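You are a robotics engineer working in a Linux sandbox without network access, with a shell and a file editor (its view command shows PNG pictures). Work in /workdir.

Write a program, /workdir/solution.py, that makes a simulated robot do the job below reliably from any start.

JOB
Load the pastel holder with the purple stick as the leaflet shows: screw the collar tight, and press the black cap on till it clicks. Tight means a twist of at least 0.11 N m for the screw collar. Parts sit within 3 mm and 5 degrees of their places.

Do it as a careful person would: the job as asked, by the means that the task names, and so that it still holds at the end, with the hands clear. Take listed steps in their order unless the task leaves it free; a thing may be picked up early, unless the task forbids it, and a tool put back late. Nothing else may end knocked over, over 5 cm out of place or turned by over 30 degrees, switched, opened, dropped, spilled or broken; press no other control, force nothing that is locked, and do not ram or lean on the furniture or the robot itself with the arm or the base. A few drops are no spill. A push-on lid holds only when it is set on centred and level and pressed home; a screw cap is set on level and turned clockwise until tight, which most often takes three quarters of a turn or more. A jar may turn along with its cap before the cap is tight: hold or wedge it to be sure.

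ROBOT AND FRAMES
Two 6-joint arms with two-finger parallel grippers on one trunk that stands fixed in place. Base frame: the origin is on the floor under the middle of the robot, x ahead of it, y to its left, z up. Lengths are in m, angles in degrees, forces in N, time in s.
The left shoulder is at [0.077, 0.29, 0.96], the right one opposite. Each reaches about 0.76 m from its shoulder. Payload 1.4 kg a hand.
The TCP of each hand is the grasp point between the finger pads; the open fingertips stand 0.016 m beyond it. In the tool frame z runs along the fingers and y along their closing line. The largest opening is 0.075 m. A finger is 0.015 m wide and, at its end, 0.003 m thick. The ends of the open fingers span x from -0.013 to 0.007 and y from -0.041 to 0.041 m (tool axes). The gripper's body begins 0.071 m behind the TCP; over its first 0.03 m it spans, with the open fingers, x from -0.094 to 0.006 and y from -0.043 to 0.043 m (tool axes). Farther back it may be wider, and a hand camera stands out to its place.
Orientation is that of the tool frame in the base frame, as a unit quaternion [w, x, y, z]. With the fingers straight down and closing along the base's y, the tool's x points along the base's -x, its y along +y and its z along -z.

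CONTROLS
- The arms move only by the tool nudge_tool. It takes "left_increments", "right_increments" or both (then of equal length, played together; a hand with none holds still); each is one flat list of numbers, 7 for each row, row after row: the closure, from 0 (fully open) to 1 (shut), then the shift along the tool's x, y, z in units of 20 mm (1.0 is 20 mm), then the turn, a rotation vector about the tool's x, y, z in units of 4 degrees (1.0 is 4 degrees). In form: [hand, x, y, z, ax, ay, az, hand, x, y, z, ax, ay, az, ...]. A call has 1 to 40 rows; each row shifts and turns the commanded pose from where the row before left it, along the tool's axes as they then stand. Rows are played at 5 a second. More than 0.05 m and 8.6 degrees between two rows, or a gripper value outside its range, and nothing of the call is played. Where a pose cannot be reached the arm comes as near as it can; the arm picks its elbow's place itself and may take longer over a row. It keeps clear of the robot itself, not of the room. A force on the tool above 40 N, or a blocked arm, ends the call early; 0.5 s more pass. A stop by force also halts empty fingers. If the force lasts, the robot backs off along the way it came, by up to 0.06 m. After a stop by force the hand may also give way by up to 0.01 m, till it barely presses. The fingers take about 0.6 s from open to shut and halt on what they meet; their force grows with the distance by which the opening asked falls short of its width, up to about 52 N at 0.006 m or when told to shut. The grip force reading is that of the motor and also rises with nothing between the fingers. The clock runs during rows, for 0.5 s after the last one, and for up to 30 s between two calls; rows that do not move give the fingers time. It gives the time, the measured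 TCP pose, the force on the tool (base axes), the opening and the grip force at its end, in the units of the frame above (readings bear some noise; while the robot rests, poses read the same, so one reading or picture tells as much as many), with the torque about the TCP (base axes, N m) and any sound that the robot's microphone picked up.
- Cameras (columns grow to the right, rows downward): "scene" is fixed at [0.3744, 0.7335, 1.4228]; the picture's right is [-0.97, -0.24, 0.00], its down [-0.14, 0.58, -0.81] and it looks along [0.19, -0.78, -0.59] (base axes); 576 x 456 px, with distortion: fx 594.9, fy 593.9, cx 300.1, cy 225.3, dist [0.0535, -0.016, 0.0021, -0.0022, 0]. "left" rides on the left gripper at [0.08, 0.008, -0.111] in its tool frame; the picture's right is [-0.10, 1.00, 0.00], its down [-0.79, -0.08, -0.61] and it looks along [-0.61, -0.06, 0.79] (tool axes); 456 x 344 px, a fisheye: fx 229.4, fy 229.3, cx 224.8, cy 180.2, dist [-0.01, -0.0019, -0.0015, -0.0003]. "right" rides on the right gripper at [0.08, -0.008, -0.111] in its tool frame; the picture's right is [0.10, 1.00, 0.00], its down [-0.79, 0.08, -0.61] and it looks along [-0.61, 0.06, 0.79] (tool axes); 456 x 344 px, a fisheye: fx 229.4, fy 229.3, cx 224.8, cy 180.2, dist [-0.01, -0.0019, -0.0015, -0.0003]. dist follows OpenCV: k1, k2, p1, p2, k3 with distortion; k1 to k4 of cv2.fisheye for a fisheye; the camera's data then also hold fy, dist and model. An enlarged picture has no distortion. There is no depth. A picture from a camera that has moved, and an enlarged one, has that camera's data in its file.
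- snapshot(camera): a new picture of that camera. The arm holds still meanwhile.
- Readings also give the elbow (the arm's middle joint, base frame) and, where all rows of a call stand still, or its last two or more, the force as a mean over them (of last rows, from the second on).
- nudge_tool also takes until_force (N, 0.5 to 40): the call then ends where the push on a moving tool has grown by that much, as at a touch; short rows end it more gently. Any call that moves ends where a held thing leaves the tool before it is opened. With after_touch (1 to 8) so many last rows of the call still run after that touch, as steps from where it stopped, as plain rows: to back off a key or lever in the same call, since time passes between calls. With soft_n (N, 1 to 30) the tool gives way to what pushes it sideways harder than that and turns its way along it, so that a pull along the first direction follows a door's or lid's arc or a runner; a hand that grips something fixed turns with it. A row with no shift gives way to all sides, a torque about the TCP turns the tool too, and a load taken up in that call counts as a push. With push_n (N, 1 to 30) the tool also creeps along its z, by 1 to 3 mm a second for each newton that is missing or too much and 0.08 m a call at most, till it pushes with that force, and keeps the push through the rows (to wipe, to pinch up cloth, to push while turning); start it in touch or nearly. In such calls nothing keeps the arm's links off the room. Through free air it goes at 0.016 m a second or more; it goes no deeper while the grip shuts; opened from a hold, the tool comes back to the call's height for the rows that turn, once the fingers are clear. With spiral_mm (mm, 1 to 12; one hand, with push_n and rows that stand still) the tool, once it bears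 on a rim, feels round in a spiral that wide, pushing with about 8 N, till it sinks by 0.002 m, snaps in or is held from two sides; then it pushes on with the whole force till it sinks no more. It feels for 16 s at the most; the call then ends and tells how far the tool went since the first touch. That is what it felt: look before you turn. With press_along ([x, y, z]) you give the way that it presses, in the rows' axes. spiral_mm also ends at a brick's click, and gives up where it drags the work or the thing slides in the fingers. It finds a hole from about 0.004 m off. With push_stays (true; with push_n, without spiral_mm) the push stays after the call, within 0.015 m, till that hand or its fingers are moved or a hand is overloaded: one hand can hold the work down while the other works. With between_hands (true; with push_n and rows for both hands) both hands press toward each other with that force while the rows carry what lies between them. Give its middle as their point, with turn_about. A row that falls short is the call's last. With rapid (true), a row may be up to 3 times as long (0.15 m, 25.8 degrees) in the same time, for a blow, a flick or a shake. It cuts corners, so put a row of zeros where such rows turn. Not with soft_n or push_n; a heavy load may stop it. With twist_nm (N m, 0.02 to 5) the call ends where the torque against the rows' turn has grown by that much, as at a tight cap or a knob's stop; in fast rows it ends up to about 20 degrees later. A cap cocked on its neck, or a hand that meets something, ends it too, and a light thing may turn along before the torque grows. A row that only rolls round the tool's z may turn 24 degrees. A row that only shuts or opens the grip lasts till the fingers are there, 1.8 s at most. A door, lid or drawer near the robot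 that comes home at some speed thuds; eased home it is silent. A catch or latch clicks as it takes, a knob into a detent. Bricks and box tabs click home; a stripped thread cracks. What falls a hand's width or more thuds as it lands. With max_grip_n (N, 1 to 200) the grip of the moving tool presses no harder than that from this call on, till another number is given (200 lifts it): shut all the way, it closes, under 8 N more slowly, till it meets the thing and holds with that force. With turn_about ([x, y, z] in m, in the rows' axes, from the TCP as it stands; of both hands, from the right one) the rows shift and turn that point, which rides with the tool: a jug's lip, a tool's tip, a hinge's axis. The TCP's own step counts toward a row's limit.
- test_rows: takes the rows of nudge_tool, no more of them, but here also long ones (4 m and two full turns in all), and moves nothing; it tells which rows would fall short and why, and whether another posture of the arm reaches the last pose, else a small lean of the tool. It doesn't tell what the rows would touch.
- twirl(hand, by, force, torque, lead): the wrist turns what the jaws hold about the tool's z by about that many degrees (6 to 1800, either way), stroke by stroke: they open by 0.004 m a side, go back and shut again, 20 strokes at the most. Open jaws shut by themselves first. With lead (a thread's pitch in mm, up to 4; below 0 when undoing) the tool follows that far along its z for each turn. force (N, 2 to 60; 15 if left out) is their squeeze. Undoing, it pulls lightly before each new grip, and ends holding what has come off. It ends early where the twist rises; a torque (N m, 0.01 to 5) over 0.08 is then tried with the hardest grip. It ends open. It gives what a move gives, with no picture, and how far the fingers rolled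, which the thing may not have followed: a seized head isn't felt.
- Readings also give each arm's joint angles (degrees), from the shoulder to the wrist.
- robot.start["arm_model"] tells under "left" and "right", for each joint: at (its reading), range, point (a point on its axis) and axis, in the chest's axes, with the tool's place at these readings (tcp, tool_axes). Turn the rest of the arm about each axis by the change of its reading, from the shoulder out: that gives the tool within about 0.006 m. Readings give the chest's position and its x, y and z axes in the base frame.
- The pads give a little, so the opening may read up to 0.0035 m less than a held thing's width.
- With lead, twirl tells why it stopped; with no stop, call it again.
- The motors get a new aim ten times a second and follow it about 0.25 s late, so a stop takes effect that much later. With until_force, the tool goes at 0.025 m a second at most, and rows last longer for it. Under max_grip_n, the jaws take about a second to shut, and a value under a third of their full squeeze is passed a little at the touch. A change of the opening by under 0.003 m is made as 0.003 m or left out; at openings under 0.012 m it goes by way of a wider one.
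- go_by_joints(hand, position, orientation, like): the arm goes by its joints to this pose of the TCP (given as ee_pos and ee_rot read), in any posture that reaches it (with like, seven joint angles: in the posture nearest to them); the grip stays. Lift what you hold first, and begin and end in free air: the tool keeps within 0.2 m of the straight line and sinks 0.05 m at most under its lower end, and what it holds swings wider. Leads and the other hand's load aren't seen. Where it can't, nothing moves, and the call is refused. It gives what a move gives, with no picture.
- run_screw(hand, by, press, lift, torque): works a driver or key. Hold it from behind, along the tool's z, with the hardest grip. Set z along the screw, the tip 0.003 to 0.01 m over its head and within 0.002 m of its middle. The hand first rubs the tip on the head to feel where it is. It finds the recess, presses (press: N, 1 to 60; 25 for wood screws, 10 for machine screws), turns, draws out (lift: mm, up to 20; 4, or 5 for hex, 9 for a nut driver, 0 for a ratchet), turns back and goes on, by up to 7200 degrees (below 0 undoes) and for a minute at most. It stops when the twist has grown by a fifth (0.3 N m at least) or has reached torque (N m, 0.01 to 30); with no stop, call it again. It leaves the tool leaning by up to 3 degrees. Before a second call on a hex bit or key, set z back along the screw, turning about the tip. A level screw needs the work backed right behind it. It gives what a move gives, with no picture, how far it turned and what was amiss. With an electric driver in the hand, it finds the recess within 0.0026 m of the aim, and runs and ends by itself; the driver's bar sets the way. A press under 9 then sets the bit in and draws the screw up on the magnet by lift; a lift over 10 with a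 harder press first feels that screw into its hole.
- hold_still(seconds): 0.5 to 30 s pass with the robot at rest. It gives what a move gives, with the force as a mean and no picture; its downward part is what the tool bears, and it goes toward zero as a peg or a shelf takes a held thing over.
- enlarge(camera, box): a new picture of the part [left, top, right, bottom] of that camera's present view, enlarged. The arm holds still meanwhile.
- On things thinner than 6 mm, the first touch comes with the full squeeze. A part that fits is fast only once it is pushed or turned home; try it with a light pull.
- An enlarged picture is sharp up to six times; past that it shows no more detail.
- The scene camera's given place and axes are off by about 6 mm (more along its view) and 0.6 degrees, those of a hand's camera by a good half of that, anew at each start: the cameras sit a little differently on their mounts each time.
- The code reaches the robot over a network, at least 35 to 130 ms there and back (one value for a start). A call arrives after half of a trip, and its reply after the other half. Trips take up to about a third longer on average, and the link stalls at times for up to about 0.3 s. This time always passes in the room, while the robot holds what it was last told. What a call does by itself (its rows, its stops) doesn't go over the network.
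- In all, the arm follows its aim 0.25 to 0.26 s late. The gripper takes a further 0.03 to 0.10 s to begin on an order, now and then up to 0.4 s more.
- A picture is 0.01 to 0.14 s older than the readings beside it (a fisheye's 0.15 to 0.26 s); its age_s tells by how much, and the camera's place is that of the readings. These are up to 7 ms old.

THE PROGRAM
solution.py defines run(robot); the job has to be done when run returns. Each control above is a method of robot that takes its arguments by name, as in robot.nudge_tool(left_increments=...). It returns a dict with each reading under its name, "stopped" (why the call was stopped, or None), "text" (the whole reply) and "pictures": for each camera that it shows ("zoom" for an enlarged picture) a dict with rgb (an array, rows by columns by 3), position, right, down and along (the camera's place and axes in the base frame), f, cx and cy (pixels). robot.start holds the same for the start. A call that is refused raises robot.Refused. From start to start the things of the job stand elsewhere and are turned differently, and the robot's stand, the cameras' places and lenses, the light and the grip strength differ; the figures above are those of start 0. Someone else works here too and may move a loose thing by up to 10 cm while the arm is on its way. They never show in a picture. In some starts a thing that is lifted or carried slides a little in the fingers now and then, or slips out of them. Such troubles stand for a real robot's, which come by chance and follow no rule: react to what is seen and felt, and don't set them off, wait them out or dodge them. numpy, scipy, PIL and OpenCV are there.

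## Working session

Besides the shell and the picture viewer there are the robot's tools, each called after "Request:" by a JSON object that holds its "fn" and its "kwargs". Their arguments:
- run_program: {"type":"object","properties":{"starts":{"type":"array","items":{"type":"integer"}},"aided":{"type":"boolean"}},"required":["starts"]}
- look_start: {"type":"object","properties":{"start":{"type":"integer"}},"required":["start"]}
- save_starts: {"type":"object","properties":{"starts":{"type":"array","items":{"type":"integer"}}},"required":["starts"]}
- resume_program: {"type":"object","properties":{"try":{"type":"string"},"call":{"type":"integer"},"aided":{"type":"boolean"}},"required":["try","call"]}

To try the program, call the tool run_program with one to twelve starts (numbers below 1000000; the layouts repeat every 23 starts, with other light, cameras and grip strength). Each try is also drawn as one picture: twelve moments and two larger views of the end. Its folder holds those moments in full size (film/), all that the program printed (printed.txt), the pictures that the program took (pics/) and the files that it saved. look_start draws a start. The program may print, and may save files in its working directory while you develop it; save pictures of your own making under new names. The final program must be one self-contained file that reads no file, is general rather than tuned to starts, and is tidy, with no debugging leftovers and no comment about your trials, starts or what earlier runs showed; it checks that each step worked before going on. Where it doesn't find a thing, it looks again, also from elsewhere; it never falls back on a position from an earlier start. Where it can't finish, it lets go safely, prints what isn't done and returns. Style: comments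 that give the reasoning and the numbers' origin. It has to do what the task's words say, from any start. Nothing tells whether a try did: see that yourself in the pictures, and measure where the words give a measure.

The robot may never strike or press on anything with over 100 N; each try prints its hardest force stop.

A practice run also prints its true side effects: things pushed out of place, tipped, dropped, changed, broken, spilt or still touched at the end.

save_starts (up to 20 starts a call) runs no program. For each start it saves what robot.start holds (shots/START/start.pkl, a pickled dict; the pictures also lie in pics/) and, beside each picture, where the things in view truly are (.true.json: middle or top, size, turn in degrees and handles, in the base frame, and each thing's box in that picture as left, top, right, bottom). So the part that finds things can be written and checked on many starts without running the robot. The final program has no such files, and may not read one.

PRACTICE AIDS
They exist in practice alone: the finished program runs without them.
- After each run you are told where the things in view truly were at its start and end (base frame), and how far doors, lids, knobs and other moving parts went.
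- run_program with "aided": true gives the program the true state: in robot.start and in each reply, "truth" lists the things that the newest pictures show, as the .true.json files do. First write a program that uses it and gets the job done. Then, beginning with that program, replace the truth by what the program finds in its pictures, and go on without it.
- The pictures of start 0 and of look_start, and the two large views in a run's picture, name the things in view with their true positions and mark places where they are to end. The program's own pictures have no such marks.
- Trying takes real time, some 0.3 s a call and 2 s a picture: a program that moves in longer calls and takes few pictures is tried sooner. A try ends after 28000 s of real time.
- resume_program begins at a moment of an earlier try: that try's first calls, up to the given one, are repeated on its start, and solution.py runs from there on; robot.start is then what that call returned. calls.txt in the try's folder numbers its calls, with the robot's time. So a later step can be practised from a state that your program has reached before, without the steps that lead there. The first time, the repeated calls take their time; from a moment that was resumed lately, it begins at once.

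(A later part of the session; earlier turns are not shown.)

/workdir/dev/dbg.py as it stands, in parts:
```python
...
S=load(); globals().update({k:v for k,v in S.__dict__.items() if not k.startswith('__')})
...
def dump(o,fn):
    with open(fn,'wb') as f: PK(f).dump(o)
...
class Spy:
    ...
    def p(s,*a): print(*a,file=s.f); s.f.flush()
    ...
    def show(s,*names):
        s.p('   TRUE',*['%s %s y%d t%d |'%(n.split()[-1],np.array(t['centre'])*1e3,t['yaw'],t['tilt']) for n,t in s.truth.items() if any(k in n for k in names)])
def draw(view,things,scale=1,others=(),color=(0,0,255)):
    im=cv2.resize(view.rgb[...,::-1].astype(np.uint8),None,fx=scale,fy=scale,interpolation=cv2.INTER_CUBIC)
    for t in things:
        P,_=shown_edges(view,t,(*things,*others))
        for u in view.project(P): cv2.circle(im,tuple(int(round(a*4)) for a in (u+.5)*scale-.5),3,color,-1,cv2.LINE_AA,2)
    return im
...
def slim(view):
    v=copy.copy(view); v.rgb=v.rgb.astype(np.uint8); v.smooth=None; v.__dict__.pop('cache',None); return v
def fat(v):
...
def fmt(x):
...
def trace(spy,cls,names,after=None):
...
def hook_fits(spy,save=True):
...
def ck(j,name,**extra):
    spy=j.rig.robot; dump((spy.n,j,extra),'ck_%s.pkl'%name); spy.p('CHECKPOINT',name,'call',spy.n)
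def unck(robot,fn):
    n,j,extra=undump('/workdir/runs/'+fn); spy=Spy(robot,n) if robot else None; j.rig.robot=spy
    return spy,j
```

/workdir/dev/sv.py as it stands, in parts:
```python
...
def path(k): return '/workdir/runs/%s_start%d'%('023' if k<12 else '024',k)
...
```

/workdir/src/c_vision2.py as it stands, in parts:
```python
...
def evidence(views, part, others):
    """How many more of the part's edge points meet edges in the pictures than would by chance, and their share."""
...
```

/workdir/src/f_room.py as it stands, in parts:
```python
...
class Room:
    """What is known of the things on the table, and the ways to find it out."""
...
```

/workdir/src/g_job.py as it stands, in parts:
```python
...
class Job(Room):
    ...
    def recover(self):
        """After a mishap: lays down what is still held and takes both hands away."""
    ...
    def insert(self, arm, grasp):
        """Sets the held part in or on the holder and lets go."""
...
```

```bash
        for arm in sorted(self.arms.values(), key=self.holds):
            for step in (self.unload, self.park):
                try:
                    step(arm)
                except Trouble as trouble:
                    print(trouble)

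    def unload(self, arm):
        arm.relax()
        if self.holds(arm):
            arm.move(shifted(arm.tool(), 0.04 * UP), step=0.006)
            self.lay_aside(arm)
        elif arm in self.held or arm.tool()[2, 3] < 0.92:
            self.let_go(arm)

    # ------------------------------------------------------------ putting in

    def insert(self, arm, grasp):
        """Sets the held part in or on the holder and lets go."""
        shape = self.held[arm].shape
        near = self.on_axis(shape, SEATS[shape]).T @ grasp
        height, mate = FITS[shape]
        stack = self.stack()
        top = max(stack.values(), key=lambda part: part.end(1)[2])

        def hover(gap):
            return self.holding_pose(arm, near, self.held[arm].end(-1), top.end(1) + gap * UP, UP)

        self.travel(arm, hover(0.03))
        arm.move(hover(0.014))
        self.orient(arm.hand)
        self.watch(arm, stack[mate].end(1), azimuth(near[:3, 2] - near[:3, 0]))
        aims = misses = 0
        for _ in range(20):
            self.check_hold(arm)
            self.gauge(arm, stack)
            held, tool = self.held[arm], arm.tool()
            tip, mouth = held.at + height * held.axis, stack[mate].end(1)
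            above = apply(tool, held.end(-1))[2] - top.end(1)[2]
            if angle(held.moved(tool).axis, UP) > (3 if above > 0 else 6) * DEG:
                arm.move(shifted(tool, max(0.008 - above, 0) * UP), hover(0.012), step=0.004)
            elif shape in (COLLAR, CAP) and above > 0:  # these first pass over the stick, with 4 mm of room or more
                arm.aim(held.end(-1), top.end(1), 1.2 * MM)
                arm.sink(held.end(-1), top.end(1)[2] - 0.003)
                arm.move(self.holding_pose(arm, near, tip, mouth + 0.006 * UP, UP), step=0.003)
            elif aims < 2 and arm.miss(tip, mouth) > (0.45 + 0.15 * aims) * MM:
                arm.aim(tip, mouth, 0.35 * MM)
                aims += 1
            else:
                if misses > 1:  # the measurement itself may be off: feel round it
                    arm.aim(tip, mouth + 0.7 * MM * level(2.2 * misses), 0.3 * MM)
                if arm.sink(tip, mouth[2] - 0.005) < 2 * MM:
                    break
                arm.rise(0.006)
                aims, misses = 0, misses + 1
        else:
            raise Trouble(f'the {shape.name} does not go on')
        # On down, till it is nearly seated or the fingers nearly touch the holder.
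        T = self.holding_pose(arm, near, held.at, flat(mouth) + (stack[BARREL].at[2] + RESTS[shape]) * UP, UP)
        for gap in np.arange(1 * MM, arm.tool()[2, 3] - T[2, 3] - 1 * MM, 1 * MM):
            if clearance(shifted(T, gap * UP)[None], hand_solids(arm.opening), stack.values())[0] > 1.5 * MM:
                arm.move(shifted(T, gap * UP), step=0.003)
                break
        self.let_go(arm)

    def sits(self, shape):
        """Looks whether the part sits in its place. One that sits too high is noted, to be taken off again."""
        part, height = self.seat_of(shape)
        if part is not None and height < RESTS[shape] + 2 * MM:
            self.seated[shape] = RESTS[shape]
        elif part is not None:
            self.loose[shape] = part
        return shape in self.seated

    def shift(self, shape, may_insert):
        """Takes the part and puts it in the holder or on a better spot. True if it was taken to the holder."""
        part = self.find(shape)
        cost, arm, grasp, goal_grasp, rest = self.plan(part, may_insert and shape not in self.doubtful)
        if not np.isfinite(cost):
            raise Trouble(f'no hand can take the {shape.name} where it is')
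        self.take(arm, part, grasp)
        if rest is None:
            self.offered.add(shape)
            self.insert(arm, goal_grasp)
        else:
            self.lay(arm, rest, goal_grasp)
            self.inspect([shape], rest.at)

    def fit(self, shape):
        """Takes the part from wherever it is into the holder."""
        while not (shape in self.offered and shape not in self.loose and self.sits(shape)):
            self.offered.discard(shape)
            self.count_try()
            self.track_board()
            self.shift(shape, True)

    def make_room(self):
        """Moves those parts to a free spot that the holder would hem in once it has grown."""
        for index, shape in enumerate(PARTS):
            if shape in self.loose and index > 0:
                now = self.loose, self.seated
                self.loose = {s: part for s, part in self.loose.items() if s in PARTS[index:]}
                self.seated = {s: SEATS[s] for s in (BARREL, *PARTS[:index])}
                later = self.plan(self.loose[shape])[0]
                self.loose, self.seated = now
                if not np.isfinite(later) and np.isfinite(self.plan(self.loose[shape], False)[0]):
                    self.shift(shape, False)

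    # ------------------------------------------------------------ screwing and pressing

    def collar_pose(self, heading, lean):
        return self.stack()[COLLAR].T @ grasp_pose(HOLD_HEIGHTS[COLLAR][0], lean, heading)

    def sweep(self, leans, most):
        """The arm and lean that can turn the collar farthest, with the first and last heading."""
        headings = np.radians(np.arange(110, -111, -5))
        options = []
        for arm in self.arms.values():
            for lean in leans:
                poses = np.array([self.collar_pose(heading, lean) for heading in headings])
                costs = pose_costs(arm, poses, TURNING_OPENING, self.around(), way_out(poses))
                for first, last in zip(*np.triu_indices(len(headings), 3)):
                    span = headings[first] - headings[last]
                    if span <= most + DEG:
                        options.append((0.3 * costs[first:last + 1].max() - span, arm, lean, headings[first], headings[last]))
        cost, *best = min(options, key=lambda option: option[0])
        if not np.isfinite(cost):
            raise Trouble('no hand can turn the collar')
        return best

    def screw(self):
        """Runs the collar down, stroke by stroke. The barrel is loose in its socket: a push on the
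        collar keeps it from turning along.
        """
        arm, lean, first, last = self.sweep(np.radians([35, 45]), 115 * DEG)
        self.park(self.other(arm))
        arm.closure = 1 - TURNING_OPENING / OPEN
        for heading in (last, first):
            T = self.collar_pose(heading, lean)
            self.travel(arm, shifted(T, 0.05 * way_out(T)))
            self.orient(arm.hand)
        arc = np.linspace(first, last, 2 + int((first - last) / (5 * DEG)))
        left = self.seated[COLLAR] - SEATS[COLLAR]
        strokes = int(np.ceil(1.08 * left / PITCH_OF_THREAD * 2 * np.pi / (first - last)))
        push = (-9 * UP, PAD * UP)
        for stroke in range(strokes):
            arm.move(*[self.collar_pose(h, lean) for h in (arc[::-1] if stroke else arc[:1])], turn=7 * DEG)
            arm.grip(0, 200, rows=2)
            arm.press(push, 0.25, 1)
            arm.follow(arm.line(*[self.collar_pose(h, lean) for h in arc[1:]], turn=6 * DEG), push)
            arm.press(push, 0.75, 0)
            arm.grip(TURNING_OPENING, rows=1)
            self.seated[COLLAR] -= left / strokes
        self.let_go(arm)

    def tighten(self):
        """Wedges the barrel in its socket with a push down and aside, and turns. Returns the least of two twists."""
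        arm, lean, first, last = self.sweep(np.radians([30, 35, 40]), 40 * DEG)
        self.park(self.other(arm))
        arm.closure = 1 - TURNING_OPENING / OPEN
        T = self.collar_pose(first, lean)
        self.travel(arm, shifted(T, 0.04 * way_out(T)))
        twists = []
        for _ in range(2):
            arm.move(T, step=0.008)
            arm.grip(0, 200, rows=2)
            push = (7 * unit(flat(T[:3, 3] - arm.base)) - 20 * UP, PAD * UP)
            arm.press(push, 0.15, 0.6)
            for _ in range(2):
                arm.press(push, 1, 1)
            wedged = arm.tool()
            middle = apply(wedged, PAD * UP)
            axis = unit(middle - self.stack()[BARREL].end(-1))
            arm.follow(arm.line(*[turned(wedged, rot(axis * a), middle) for a in np.linspace(0, last - first, 12)[1:]]), push)
            twists.append(arm.reading('ft_torque')[2])
            arm.press(push, 0.75, 0)
            arm.grip(TURNING_OPENING, rows=1)
        self.let_go(arm)
        return min(twists)

    def fasten(self):
        """Screws the collar till it is seen to be down and felt to be tight."""
        while True:
            self.count_try()
            self.track_board()
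            if self.seated[COLLAR] > SEATS[COLLAR] + 0.1 * MM:
                self.screw()
            twist = self.tighten()
            _, height = self.seat_of(COLLAR)
            if height is None:
                raise Trouble('the collar is not seen on the barrel')
            if twist > TIGHT and height < SEATS[COLLAR] + 0.8 * MM:
                self.seated[COLLAR] = SEATS[COLLAR]
                return
            self.seated[COLLAR] = np.clip(height, SEATS[COLLAR] + 0.5 * MM, RESTS[COLLAR])

    def press_cap(self):
        """Presses on the cap's middle with the fingertips, harder and harder, till it clicks."""
        while not any('snap' in sound or 'click' in sound for sound in self.rig.sounds):
            self.count_try()
            cap = self.stack()[CAP]
            options = [(arm, shifted(pose(R, cap.end(1)), -R @ FINGERTIPS))
                       for lean in np.radians(np.arange(10, 50, 5)) for arm in self.arms.values()
                       for R in [tool_axes(azimuth(cap.at - arm.base), lean)]]
            # The more upright the hand, the less its soft wrist gives way.
            arm, T = min(options, key=lambda o: pose_costs(o[0], o[1][None], 0.008, self.around(), UP)[0]
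                         + 2 * angle(o[1][:3, 2], -UP))
            self.park(self.other(arm))
            arm.closure = 1 - 0.008 / OPEN
            self.travel(arm, shifted(T, 0.03 * UP))
            self.orient(arm.hand)
            arm.move(shifted(T, 0.008 * UP))
            arm.aim(FINGERTIPS, cap.end(1), 1.0 * MM)
            arm.sink(FINGERTIPS, cap.end(1)[2] - 1 * MM)
            heard = len(self.rig.sounds)
            for force in (6, 10, 14, 18, 22, 26):
                arm.press((-force * UP, FINGERTIPS), 1, 1)
                if len(self.rig.sounds) > heard:
                    break
            arm.relax()
            arm.rise(0.04)

    # ------------------------------------------------------------ the whole

    def __init__(self, robot):
        super().__init__(robot)
        self.offered = set()  # the parts that were last taken to the holder
        self.tries = 0

    def count_try(self):
        self.tries += 1
        if self.tries > 12:
            raise GiveUp

    def persist(self, step, *arguments):
        """Does the step, beginning anew after each mishap."""
        self.tries = 0
        while True:
            try:
                return step(*arguments)
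            except Trouble as trouble:
                print(trouble)
                self.recover()
                self.count_try()


class GiveUp(Exception):
    """A step has been tried often enough."""


def run(robot):
    job = Job(robot)
    steps = [('finding the parts', job.find, COLLET),
             ('making room', job.make_room),
             ('putting the collet in', job.fit, COLLET),
             ('putting the purple stick in', job.fit, STICK),
             ('setting the collar on', job.fit, COLLAR),
             ('screwing the collar tight', job.fasten),
             ('setting the cap on', job.fit, CAP),
             ('pressing the cap home', job.press_cap)]
    try:
        job.locate_board()
    except Trouble as trouble:
        print(f'Nothing is done: {trouble}.')
        return
    try:
        while steps:
            job.persist(*steps[0][1:])
            steps.pop(0)
    except GiveUp:
        print('Not done:', ', '.join(name for name, *_ in steps))
    job.recover()
E
python - <<'E'
p='/workdir/src/e_plan.py'; s=open(p).read()
s=s.replace("def viewpoint(arm, point, obstacles, heading, distance, dip):","def viewpoint(arm, point, obstacles, unknown, heading, distance, dip):")
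s=s.replace("""        if (clearance(poses[i:i + 1], hand_solids(OPEN), obstacles)[0] > 0.03
""","""        if (clearance(poses[i:i + 1], hand_solids(OPEN), obstacles)[0] > 0.03
                and clearance(poses[i:i + 1], hand_solids(OPEN), [unknown])[0] > 0.015
""")
open(p,'w').write(s)
p='/workdir/src/d_arm.py'; s=open(p).read()
s=s.replace("""        self.overshoot = np.zeros(6)  # how far the last fine strokes ended from their aim
""","""        self.overshoot = np.zeros(6)  # how far the last fine strokes ended from their aim
        self.mounted = False  # whether the camera's place on the hand has been measured
""")
s=s.replace("""        if count >= 30:
            arm.errors.learn(rates, noise, twist_between(predicted, view.T), info)
        return count
""","""        arm.mounted = count >= 60
        if arm.mounted:
            arm.errors.learn(rates, noise, twist_between(predicted, view.T), info)
        return count
""")
open(p,'w').write(s)
E
cat > dev/t40.py <<'E'
from sv import *
from t20 import R
POSES=undump('/workdir/dev/poses.pkl')
def job(k):
    fn='/tmp/job%d.pkl'%k
    if not os.path.exists(fn):
        b,w,z,at,tr=survey(k); from t28 import fixtures
        V=list(w.values()); dump((b,find_border(V,b,fixtures(b),paper,.09,.3)[1],find_border(V,b,fixtures(b),mat,-.3,-.115)[1],at),fn)
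    b,L,E,at=undump(fn); from t20 import truth
    c=truth(k)['loading board']['centre']; D=pose(np.eye(3),[c[0],c[1],BOARD_Z])@inverse(b)
    j=Job(R(k)); j.rig.board=D@b; j.leaflet=D@L; j.edge=D@E; tr=truth(k)
    for s in PARTS:
        axis=UP if s is STICK or tr[NAMES[s]]['tilt']==0 else POSES[k,s.name].moved(D).axis*(-1 if (k,s)==(8,COLLET) else 1)
        if tr[NAMES[s]]['tilt']==90: axis=unit(flat(axis))
        j.loose[s]=standing(s,np.array(tr[NAMES[s]]['centre']),axis)
        if tr[NAMES[s]]['tilt'] in (0,90): j.loose[s]=resting(s,j.loose[s].at,axis,j.floors(j.loose[s].at,0)[0])
    return j
def lean(g): return np.degrees(np.arctan2(np.cross(g[:3,1],g[:3,2])@UP,-g[2,2]))
if __name__=='__main__':
  for k in map(int,sys.argv[1:]):
    j=job(k); out='%2d: '%k
    for shape in PARTS:
        for n in range(3):
            t=time.time(); cost,arm,g1,g2,rest=j.plan(j.loose[shape])
            out+='%s %.1f %s%+.0f%s (%.0fs) '%(shape.name[-6:],cost,arm.hand[0],lean(g1),' RELAY' if rest else '',time.time()-t)
            if rest is None or not np.isfinite(cost): break
            j.loose[shape]=rest
        del j.loose[shape]; j.seated[shape]=SEATS[shape]; out+='| '
        if shape is COLLAR:
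            for L,m in (([35,45],115),([30,35,40],40)):
                a,l,f,e=j.sweep(np.radians(L),m*DEG); out+='[%s %.0f %.0f..%.0f] '%(a.hand[0],l/DEG,f/DEG,e/DEG)
    print(out,flush=True)
E
cd dev; (OMP_NUM_THREADS=1 python t40.py 0 1 2 3 4 5 6 7 8 9 10 11 > /tmp/a.txt 2>&1 &  OMP_NUM_THREADS=1 python t40.py 12 13 14 15 16 17 18 19 20 21 22 > /tmp/b.txt 2>&1; wait); cat /tmp/a.txt /tmp/b.txt
```

```text
 0: collet 0.0 l-45 (1s) |  stick 0.0 l-45 (0s) | collar 0.2 l-60 (0s) | [l 45 30..-70] [l 40 0..-40] cap 0.9 l-90 (1s) | 
 1: collet 0.0 r-38 (1s) |  stick 0.0 l-38 (1s) | collar 0.2 l-15 (1s) | [l 35 45..-70] [l 30 -15..-55] cap 1.8 r+75 RELAY (3s) cap 0.2 l-75 (1s) | 
 2: collet 0.0 r-38 (1s) |  stick 0.0 r-38 (1s) | collar 0.2 r-30 (1s) | [r 45 90..-25] [l 40 -15..-55] cap 0.5 r-90 (0s) | 
 3: collet 0.0 r-38 (1s) |  stick 0.0 l-38 (1s) | collar 0.2 l-30 (1s) | [l 45 30..-85] [l 30 -15..-55] cap 0.8 r-60 (1s) | 
 4: collet 0.0 r-45 (1s) |  stick 0.0 l-37 (1s) | collar 1.3 r-135 RELAY (2s) collar 0.1 r-82 (0s) | [l 45 30..-85] [l 30 -15..-55] cap 0.4 r-90 (0s) | 
 5: collet 0.0 r-38 (1s) |  stick 0.0 l-37 (1s) | collar 0.3 r-45 (0s) | [r 45 90..-25] [l 35 -15..-55] cap 1.6 r-90 RELAY (3s) cap 0.1 r-82 (0s) | 
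 6: collet 0.0 r-38 (1s) |  stick 0.0 r-38 (1s) | collar 0.2 r-38 (0s) | [r 45 80..-35] [r 35 55..15] cap 0.8 r+60 (0s) | 
 7: collet 0.0 r-38 (1s) |  stick 0.0 r-38 (1s) | collar 0.2 r-37 (0s) | [r 45 80..-35] [r 35 55..15] cap 0.5 r-68 (1s) | 
 8: collet inf l+135 (1s) |  stick 0.0 l-45 (1s) | collar 0.3 l-45 (1s) | [r 45 80..-20] [l 40 -10..-50] cap 0.8 r-90 (0s) | 
 9: collet inf l+135 (2s) |  stick 0.0 l-38 (1s) | collar 0.2 l-30 (1s) | [l 45 30..-85] [l 30 -15..-55] cap 2.4 r+120 RELAY (2s) cap 0.2 r-82 (1s) | 
10: collet 0.0 r-38 (1s) |  stick 0.0 l-38 (1s) | collar 0.2 r-38 (1s) | [l 45 30..-85] [l 30 -15..-55] cap 1.1 r+53 (1s) | 
11: collet 0.0 r-38 (1s) |  stick 0.0 r-38 (1s) | collar 0.2 r-15 (1s) | [r 35 95..-20] [l 40 -15..-55] cap 0.4 r-82 (1s) | 
12: collet 0.1 r-45 (0s) |  stick 0.0 l-37 (1s) | collar 0.2 l-30 (1s) | [l 45 30..-85] [l 30 -15..-55] cap 0.4 l-60 (1s) | 
13: collet 0.0 l-38 (1s) |  stick 0.0 l-37 (1s) | collar 0.3 r-45 (0s) | [l 35 40..-75] [l 30 -15..-55] cap 0.6 l+45 (0s) | 
14: collet 0.0 r-38 (1s) |  stick 0.0 l-38 (1s) | collar 0.2 l-15 (1s) | [l 35 35..-80] [l 30 -15..-55] cap 0.7 l+52 (0s) | 
15: collet 0.0 r-38 (1s) |  stick 0.0 r-38 (1s) | collar 0.2 r-30 (1s) | [r 45 90..-25] [l 40 -15..-55] cap 0.3 r-82 (0s) | 
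16: collet 0.0 l-38 (1s) |  stick 0.0 l-38 (1s) | collar 0.0 l-45 (1s) | [l 35 45..-70] [l 30 -15..-55] cap inf l+135 (2s) | 
17: collet 0.0 r-38 (0s) |  stick 0.0 l-38 (1s) | collar 0.2 r-30 (1s) | [r 45 90..-25] [l 35 -15..-55] cap 0.6 r+60 (1s) | 
18: collet 0.0 r-37 (1s) |  stick 0.0 r-38 (1s) | collar 0.2 r-37 (1s) | [r 45 85..-30] [r 40 65..25] cap inf l+135 (1s) | 
19: collet 0.0 r-38 (1s) |  stick 0.0 l-45 (1s) | collar 0.2 r-38 (1s) | [r 45 90..-25] [l 40 -15..-55] cap 0.3 r-82 (0s) | 
20: collet 0.0 l-45 (1s) |  stick 0.0 l-45 (1s) | collar 0.2 r-45 (0s) | [r 45 80..-20] [l 40 -10..-50] cap 0.3 r-90 (1s) | 
21: collet 0.0 r-45 (1s) |  stick 0.0 l-45 (1s) | collar 0.3 r-45 (1s) | [r 45 80..-20] [l 40 -10..-50] cap inf l+135 (2s) | 
22: collet 0.0 r-38 (1s) |  stick 0.0 l-30 (1s) | collar 0.2 l-30 (1s) | [l 45 30..-85] [l 30 -15..-55] cap 2.0 l+45 RELAY (2s) cap 0.2 r-82 (1s) | 
```

```bash
cd /workdir; cat > dev/full.py <<'E'
from dbg import *
def instrument(spy):
    S.print=lambda *a: (spy.p('PRINT',*a),print(*[str(x)[:110] for x in a]))
    def shown(s): spy.show('collet','purple','collar','cap','barrel','board')
    def loose(s): spy.p('   LOOSE',fmt(s.loose),[x.name for x in s.doubtful])
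    trace(spy,S.Job,['fit','plan','take','lay','insert','screw','tighten','sweep','press_cap','fasten','sits','seat_of','inspect','search','confirm','recover','lay_aside','make_room','track_board'],
          {**{k:shown for k in('sits','seat_of','search','press_cap')},'inspect':loose})
    trace(spy,S.Arm,['sink','miss']); trace(spy,S.Rig,['calibrate','calibrate_mount','board_shift']); hook_fits(spy)
    rec=S.recognise
    def recognise(views,shapes,point,reach,floors,others):
        spy.k+=1; dump(([slim(v) for v in views],shapes,point,reach,floors,others,dict(spy.truth)),'rec%03d.pkl'%spy.k)
        r=rec(views,shapes,point,reach,floors,others); spy.p('  REC',spy.k,fmt(r))
        cv2.imwrite('rec%03d.jpg'%spy.k,np.hstack([cv2.resize(draw(v,[r[2]]),(560,560)) for v in views])); return r
    S.recognise=recognise
    uv=S.upright_vote
    def vote(views,part):
        r=uv(views,part); spy.p('  vote %.1f'%r); return r
    S.upright_vote=vote
    rf=S.Room.refit
    def refit(view,part):
        r=rf(view,part); spy.k+=1; cv2.imwrite('ref%03d.jpg'%spy.k,draw(view,[r])); spy.p('  REFIT',spy.k,fmt(r),fmt(evidence([view],r,()))); return r
    S.Room.refit=staticmethod(refit)
    per=S.Job.persist
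    def persist(self,step,*a):
        ck(self,step.__name__+''.join('_'+x.name.split()[-1] for x in a)); return per(self,step,*a)
    S.Job.persist=persist
def go(robot):
    spy=Spy(robot); instrument(spy)
    try: S.run(spy)
    except Exception: spy.p(traceback.format_exc()); print(traceback.format_exc()[-300:])
    spy.p('END')
def resume(robot,fn,steps):
    spy,j=unck(robot,fn); instrument(spy); j.rig.reply=robot.start
    try:
        for n,*a in steps: j.persist(getattr(j,n),*a)
        j.recover()
    except Exception: spy.p(traceback.format_exc()); print(traceback.format_exc()[-300:])
    spy.p('END')
E
sed -i 's/im=cv2.resize(view.rgb\[...,::-1\].astype(np.uint8)/im=cv2.resize(np.clip(view.rgb[...,::-1],0,255).astype(np.uint8)/; s/v.rgb=v.rgb.astype(np.uint8)/v.rgb=np.clip(np.round(v.rgb),0,255).astype(np.uint8)/' dev/dbg.py
cat > solution.py <<'E'
import sys; sys.path.insert(0,'/workdir/dev')
from full import *
def run(robot): go(robot)
E
```

```text
(no output)
```

Request:
{"fn": "run_program", "kwargs": {"starts": [3,6,12,15], "aided": true}}

```text
start 3: the program ran to its end; ended at 190 s after 116 calls; force stops 0; side effects: none; picture: runs/025_start3/film.png
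truly, at the start (base frame, m): collet middle [0.475, -0.028, 0.762], turned -131.0 degrees; purple pastel stick middle [0.391, 0.175, 0.775], turned 81.0 degrees; screw collar middle [0.483, -0.09, 0.763], turned 124.0 degrees; holder cap middle [0.567, -0.114, 0.762], turned -97.0 degrees; orange pastel stick middle [0.487, 0.125, 0.775], turned -90.0 degrees; holder barrel middle [0.517, 0.05, 0.8], turned -90.0 degrees; loading board middle [0.487, 0.05, 0.76], turned -90.0 degrees; teal pastel stick middle [0.487, 0.225, 0.775], turned -90.0 degrees
truly, at the end (base frame, m): collet middle [0.517, 0.05, 0.851], turned -110.0 degrees; purple pastel stick middle [0.391, 0.175, 0.775], turned 81.0 degrees; screw collar middle [0.483, -0.09, 0.763], turned 124.0 degrees; holder cap middle [0.57, -0.114, 0.762], turned -8.0 degrees; teal pastel stick middle [0.487, 0.225, 0.775], turned -90.0 degrees; orange pastel stick middle [0.487, 0.125, 0.775], turned -90.0 degrees; holder barrel middle [0.517, 0.05, 0.8], turned -90.0 degrees; loading board middle [0.487, 0.05, 0.76], turned -90.0 degrees
no hand can take the purple stick where it is
no hand can take the purple stick where it is
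no hand can take the purple stick where it is
no hand can take the purple stick where it is
no hand can take the purple stick where it is
no hand can take the purple stick where it is
Not done: putting the purple stick in, setting the collar on, screwing the collar tight, setting the cap on, pressing th

start 6: the program ran to its end; ended at 338 s after 198 calls; force stops 0; side effects: none; picture: runs/025_start6/film.png
truly, at the start (base frame, m): collet middle [0.448, -0.153, 0.762], turned 146.0 degrees; purple pastel stick middle [0.5, 0.043, 0.775], turned -117.0 degrees; screw collar middle [0.525, -0.157, 0.763], turned -28.0 degrees; holder cap middle [0.495, -0.27, 0.762], turned -163.0 degrees; holder barrel middle [0.567, -0.1, 0.8], turned -90.0 degrees; teal pastel stick middle [0.537, 0.075, 0.775], turned -90.0 degrees; orange pastel stick middle [0.537, -0.025, 0.775], turned -90.0 degrees; loading board middle [0.537, -0.1, 0.76], turned -90.0 degrees
truly, at the end (base frame, m): collet middle [0.567, -0.1, 0.851], turned 129.0 degrees; purple pastel stick middle [0.5, 0.043, 0.775], turned -117.0 degrees; screw collar middle [0.525, -0.157, 0.763], turned -28.0 degrees; holder cap middle [0.494, -0.268, 0.762], turned 108.0 degrees; holder barrel middle [0.567, -0.1, 0.8], turned -90.0 degrees; teal pastel stick middle [0.537, 0.075, 0.775], turned -90.0 degrees; loading board middle [0.537, -0.1, 0.76], turned -90.0 degrees; orange pastel stick middle [0.537, -0.025, 0.775], turned -90.0 degrees
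the collet is no longer where it was
no hand can take the purple stick where it is
no hand can take the purple stick where it is
no hand can take the purple stick where it is
no hand can take the purple stick where it is
no hand can take the purple stick where it is
no hand can take the purple stick where it is
Not done: putting the purple stick in, setting the collar on, screwing the collar tight, setting the cap on, pressing th

start 12: the program ran to its end; ended at 546 s after 290 calls; force stops 0; side effects: none; picture: runs/025_start12/film.png
truly, at the start (base frame, m): collet middle [0.583, 0.004, 0.762], turned -36.0 degrees; purple pastel stick middle [0.444, 0.212, 0.775], turned 69.0 degrees; screw collar middle [0.388, -0.079, 0.763], turned 125.0 degrees; holder cap middle [0.434, 0.018, 0.762], turned -133.0 degrees; teal pastel stick middle [0.487, 0.225, 0.775], turned -90.0 degrees; orange pastel stick middle [0.487, 0.125, 0.775], turned -90.0 degrees; holder barrel middle [0.517, 0.05, 0.8], turned -90.0 degrees; loading board middle [0.487, 0.05, 0.76], turned -90.0 degrees
truly, at the end (base frame, m): collet middle [0.583, 0.004, 0.762], turned -36.0 degrees; purple pastel stick middle [0.444, 0.212, 0.775], turned 69.0 degrees; screw collar middle [0.388, -0.079, 0.763], turned 125.0 degrees; holder cap middle [0.434, 0.018, 0.762], turned -133.0 degrees; teal pastel stick middle [0.487, 0.225, 0.775], turned -90.0 degrees; orange pastel stick middle [0.487, 0.125, 0.775], turned -90.0 degrees; holder barrel middle [0.517, 0.05, 0.8], turned -90.0 degrees; loading board middle [0.487, 0.05, 0.76], turned -90.0 degrees
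the collet is no longer where it was
the collet is no longer where it was
the collet is no longer where it was
the collet is no longer where it was
the collet is no longer where it was
the collet is no longer where it was
Not done: putting the collet in, putting the purple stick in, setting the collar on, screwing the collar tight, setting

start 15: the program ran to its end; ended at 790 s after 450 calls; force stops 0; side effects: none; picture: runs/025_start15/film.png
truly, at the start (base frame, m): collet middle [0.556, -0.129, 0.762], turned -23.0 degrees; purple pastel stick middle [0.416, 0.071, 0.775], turned 81.0 degrees; screw collar middle [0.47, -0.3, 0.755], turned 111.0 degrees; holder cap middle [0.397, -0.244, 0.762], turned -45.0 degrees; orange pastel stick middle [0.487, 0.025, 0.775], turned -90.0 degrees; teal pastel stick middle [0.487, 0.125, 0.775], turned -90.0 degrees; holder barrel middle [0.517, -0.05, 0.8], turned -90.0 degrees; loading board middle [0.487, -0.05, 0.76], turned -90.0 degrees
truly, at the end (base frame, m): purple pastel stick middle [0.518, -0.05, 0.867], turned 164.0 degrees; screw collar middle [0.518, -0.05, 0.861], turned -93.0 degrees; holder cap middle [0.518, -0.05, 0.887], turned -116.0 degrees; teal pastel stick middle [0.488, 0.125, 0.775], turned -90.0 degrees; orange pastel stick middle [0.488, 0.025, 0.775], turned -90.0 degrees; holder barrel middle [0.518, -0.05, 0.8], turned 10.0 degrees; loading board middle [0.488, -0.05, 0.76], turned -90.0 degrees
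```

```bash
cd /workdir; grep -v '^   #' runs/025_start15/log.txt | cut -c1-210 | head -150
```

```text
CHECKPOINT find_collet call 1
> search 0.3600 #1
  < calibrate_mount 86 cpu 0.0
  < calibrate 129 cpu 0.0
  < calibrate 114 cpu 0.0
  < calibrate 107 cpu 0.0
  < calibrate_mount 88 cpu 0.0
  < calibrate 101 cpu 0.0
  < calibrate 116 cpu 0.0
  < calibrate 80 cpu 0.0
  < calibrate 99 cpu 0.0
> inspect (purple stick) [408.  88. 760.] #19
  < calibrate 124 cpu 0.0
  < calibrate 99 cpu 0.0
  REC 1 (155.9521, 0.9030, stick[406.   88.2 774.5][ -0.4  -0.3 100. ])
  vote inf
< inspect None cpu 1.3
   LOOSE (stick[405.6  88.3 775.5][ -0.1  -0.1 100. ]) []
> inspect (cap) [ 378. -215.  760.] #25
  < calibrate 94 cpu 0.0
  < calibrate 115 cpu 0.0
  REC 2 (117.9439, 0.6841, cap[ 387.1 -225.7  760.7][ 66.8 -74.4   0.9])
  vote 1.6
< inspect None cpu 1.6
   LOOSE (stick[405.6  88.3 775.5][ -0.1  -0.1 100. ], cap[ 386.7 -225.6  761.6][ 67.  -74.3   0.1]) []
> inspect (collar, collet) [ 459. -290.  760.] #32
  < calibrate 49 cpu 0.0
  < calibrate 110 cpu 0.0
  REC 3 (179.6676, 0.7072, collar[ 459.  -280.6  756. ][ -0.7  -0.3 100. ])
  vote inf
< inspect None cpu 1.5
   LOOSE (stick[405.6  88.3 775.5][ -0.1  -0.1 100. ], cap[ 386.7 -225.6  761.6][ 67.  -74.3   0.1], collar[ 459.2 -280.6  755.5][ -0.1  -0.  100. ]) []
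> inspect (collet) [ 561. -116.  760.] #38
  < calibrate 63 cpu 0.0
  < calibrate 91 cpu 0.0
  REC 4 (44.6756, 0.5041, collet[ 546.  -110.1  763.6][  -1.2   -1.  -100. ])
  vote -3.3
< inspect None cpu 1.5
   LOOSE (stick[405.6  88.3 775.5][ -0.1  -0.1 100. ], cap[ 386.7 -225.6  761.6][ 67.  -74.3   0.1], collar[ 459.2 -280.6  755.5][ -0.1  -0.  100. ], collet[ 546.3 -109.9  762.5][  1.2   0.4 100. ]) []
< search None cpu 10.5
   TRUE collet [ 556. -129.  762.] y-23 t0 | stick [416.  71. 775.] y81 t0 | collar [ 470. -300.  755.] y111 t0 | cap [ 397. -244.  762.] y-45 t90 | barrel [517. -50. 800.] y-90 t0 | board [487. -50. 760.] y-90
CHECKPOINT g call 44
> make_room #44
> plan stick[405.6  88.3 775.5][ -0.1  -0.1 100. ] #44
< plan (0.0044, right, T[-3.1 -3.7 22.3] z[ 39.1  46.6 -79.3] x[-51.  -60.8 -60.9], T[-4.2 -2.4 22.3] z[ 52.7  30.4 -79.3] x[-68.7 -39.7 -60.9], None) cpu 1.3
> plan collar[ 459.2 -280.6  755.5][ -0.1  -0.  100. ] #44
< plan (0.2548, right, T[-4.2  2.4  4.3] z[ 52.7 -30.4 -79.3] x[-68.7  39.7 -60.9], T[-4.2 -2.4  4.3] z[ 52.7  30.4 -79.3] x[-68.7 -39.7 -60.9], None) cpu 0.7
> plan cap[ 386.7 -225.6  761.6][ 67.  -74.3   0.1] #44
< plan (0.2706, right, T[-5.1  6.1  5. ] z[ 63.7 -75.9 -13.1] x[ -8.4  10.  -99.1], T[-5.1 -6.1  5. ] z[ 63.7  75.9 -13.1] x[ -8.4 -10.  -99.1], None) cpu 0.5
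< make_room None cpu 2.6
CHECKPOINT g_collet call 44
> fit collet #44
> track_board #44
  < board_shift T[0.  0.1 0. ] z[  0.   0. 100.] x[100.  -0.   0.] cpu 0.0
< track_board None cpu 0.0
> plan collet[ 546.3 -109.9  762.5][  1.2   0.4 100. ] True #45
< plan (0.0044, right, T[-4.6 -1.7 14.3] z[ 57.2  20.8 -79.3] x[-74.6 -27.1 -60.9], T[-4.2 -2.4 14.3] z[ 52.7  30.4 -79.3] x[-68.7 -39.7 -60.9], None) cpu 0.6
> take right collet[ 546.3 -109.9  762.5][  1.2   0.4 100. ] T[-4.6 -1.7 14.3] z[ 57.2  20.8 -79.3] x[-74.6 -27.1 -60.9] #45
  < calibrate 50 cpu 0.0
> confirm right collet[ 546.3 -109.9  762.5][  1.2   0.4 100. ] #47
  REFIT 5 collet[ 550.6 -108.   759. ][  0.   0. 100.] (26.1853, 0.5318)
< confirm collet[ 550.6 -108.   759. ][  0.   0. 100.] cpu 0.1
> confirm right collet[ 550.6 -108.   759. ][  0.   0. 100.] #49
  REFIT 6 collet[ 549.6 -107.4  759. ][  0.    0.1 100. ] (27.4969, 0.5410)
< confirm collet[ 549.6 -107.4  759. ][  0.    0.1 100. ] cpu 0.1
  < miss 0.0050 cpu 0.0
  < miss 0.0019 cpu 0.0
  < miss 0.0004 cpu 0.0
  < sink -0.0009 cpu 0.0
< take None cpu 0.3
> insert right T[-4.2 -2.4 14.3] z[ 52.7  30.4 -79.3] x[-68.7 -39.7 -60.9] #60
  < calibrate 86 cpu 0.0
  < calibrate 67 cpu 0.0
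  FIT 7 [53.  73.5]
        collet[501.3 -35.9 879.4][  2.2   1.7 100. ] true [510. -55. 881.] 1
        barrel[507.9 -30.9 798.7][ -0.1   0.3 100. ] true [517. -50. 800.] 0
  < miss 0.0115 cpu 0.0
  < miss 0.0115 cpu 0.0
  < miss 0.0016 cpu 0.0
  < miss 0.0003 cpu 0.0
  FIT 8 [62.6 75.4]
        collet[510.7 -29.8 884.6][ -2.   -2.1 100. ] true [519. -47. 885.] 2
        barrel[508.7 -32.6 799.5][  0.   -0.1 100. ] true [517. -50. 800.] 0
  < miss 0.0017 cpu 0.0
  < miss 0.0017 cpu 0.0
  < miss 0.0014 cpu 0.0
  < miss 0.0013 cpu 0.0
  < miss 0.0016 cpu 0.0
  < miss 0.0017 cpu 0.0
  < miss 0.0017 cpu 0.0
  FIT 9 [63.5 74.8]
        collet[511.8 -31.  882.5][-2.8 -1.8 99.9] true [520. -48. 883.] 2
        barrel[508.9 -33.  799.5][  0.  -0. 100.] true [517. -50. 800.] 0
  < sink -0.0002 cpu 0.0
< insert None cpu 0.9
> sits collet #93
> seat_of collet #93
  FIT 10 [68.2 77.1]
        collet[507.2 -31.2 850.4][  1.4   0.2 100. ] true [517. -50. 851.] 0
        barrel[507.4 -31.3 799.8][  0.3   0.2 100. ] true [517. -50. 800.] 0
< seat_of (collet[507.2 -31.2 850.4][  1.4   0.2 100. ], 0.0506) cpu 0.2
   TRUE collet [517. -50. 851.] y-14 t0 | stick [416.  71. 775.] y81 t0 | collar [ 470. -300.  755.] y111 t0 | cap [ 395. -246.  762.] y-138 t90 | barrel [517. -50. 800.] y-90 t0 | board [487. -50. 760.] y-90 t
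< sits True cpu 0.2
   TRUE collet [517. -50. 851.] y-14 t0 | stick [416.  71. 775.] y81 t0 | collar [ 470. -300.  755.] y111 t0 | cap [ 395. -246.  762.] y-138 t90 | barrel [517. -50. 800.] y-90 t0 | board [487. -50. 760.] y-90 t
< fit None cpu 2.0
CHECKPOINT g_stick call 95
> fit purple stick #95
> track_board #95
  < board_shift T[ 0.1 -0.2  0. ] z[  0.   0. 100.] x[100.  -0.   0.] cpu 0.0
< track_board None cpu 0.0
> plan stick[405.6  88.3 775.5][ -0.1  -0.1 100. ] True #96
< plan (0.0044, right, T[-3.1 -3.7 22.3] z[ 39.1  46.6 -79.3] x[-51.  -60.8 -60.9], T[-4.2 -2.4 22.3] z[ 52.7  30.4 -79.3] x[-68.7 -39.7 -60.9], None) cpu 1.6
> take right stick[405.6  88.3 775.5][ -0.1  -0.1 100. ] T[-3.1 -3.7 22.3] z[ 39.1  46.6 -79.3] x[-51.  -60.8 -60.9] #96
  < calibrate 53 cpu 0.0
> confirm right stick[405.6  88.3 775.5][ -0.1  -0.1 100. ] #99
  REFIT 11 stick[405.7  89.9 775.5][ -0.    0.1 100. ] (70.2982, 0.8521)
< confirm stick[405.7  89.9 775.5][ -0.    0.1 100. ] cpu 0.1
> confirm right stick[405.7  89.9 775.5][ -0.    0.1 100. ] #101
  REFIT 12 stick[402.8  90.6 775.5][ -0.1   0.1 100. ] (74.1310, 0.8833)
< confirm stick[402.8  90.6 775.5][ -0.1   0.1 100. ] cpu 0.1
  < miss 0.0081 cpu 0.0
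  < miss 0.0016 cpu 0.0
  < miss 0.0008 cpu 0.0
  < sink -0.0023 cpu 0.0
< take None cpu 0.4
> insert right T[-4.2 -2.4 22.3] z[ 52.7  30.4 -79.3] x[-68.7 -39.7 -60.9] #112
  < calibrate 84 cpu 0.0
  < calibrate 89 cpu 0.0
  FIT 13 [83.2 61.9 57.7]
        stick[504.1 -34.2 905. ][  1.    0.6 100. ] true [514. -54. 905.] 0
        barrel[507.1 -30.3 799.8][  0.2   0.1 100. ] true [517. -50. 800.] 0
        collet[507.  -30.2 850.1][  0.8   0.3 100. ] true [517. -50. 851.] 0
  < miss 0.0074 cpu 0.0
  < miss 0.0074 cpu 0.0
  < miss 0.0025 cpu 0.0
  < miss 0.0025 cpu 0.0
  < miss 0.0008 cpu 0.0
  < miss 0.0009 cpu 0.0
  < miss 0.0008 cpu 0.0
  FIT 14 [86.1 61.6 58.7]
        stick[508.5 -29.1 908.1][ -1.1  -1.4 100. ] true [518. -50. 908.] 1
        barrel[507.5 -29.6 800.2][ -0.1   0.1 100. ] true [517. -50. 800.] 0
        collet[507.2 -29.6 850.5][  1.    0.3 100. ] true [517. -50. 851.] 0
  < miss 0.0010 cpu 0.0
  < miss 0.0010 cpu 0.0
  < miss 0.0008 cpu 0.0
  < miss 0.0010 cpu 0.0
  < miss 0.0006 cpu 0.0
  < miss 0.0024 cpu 0.0
  < miss 0.0005 cpu 0.0
```

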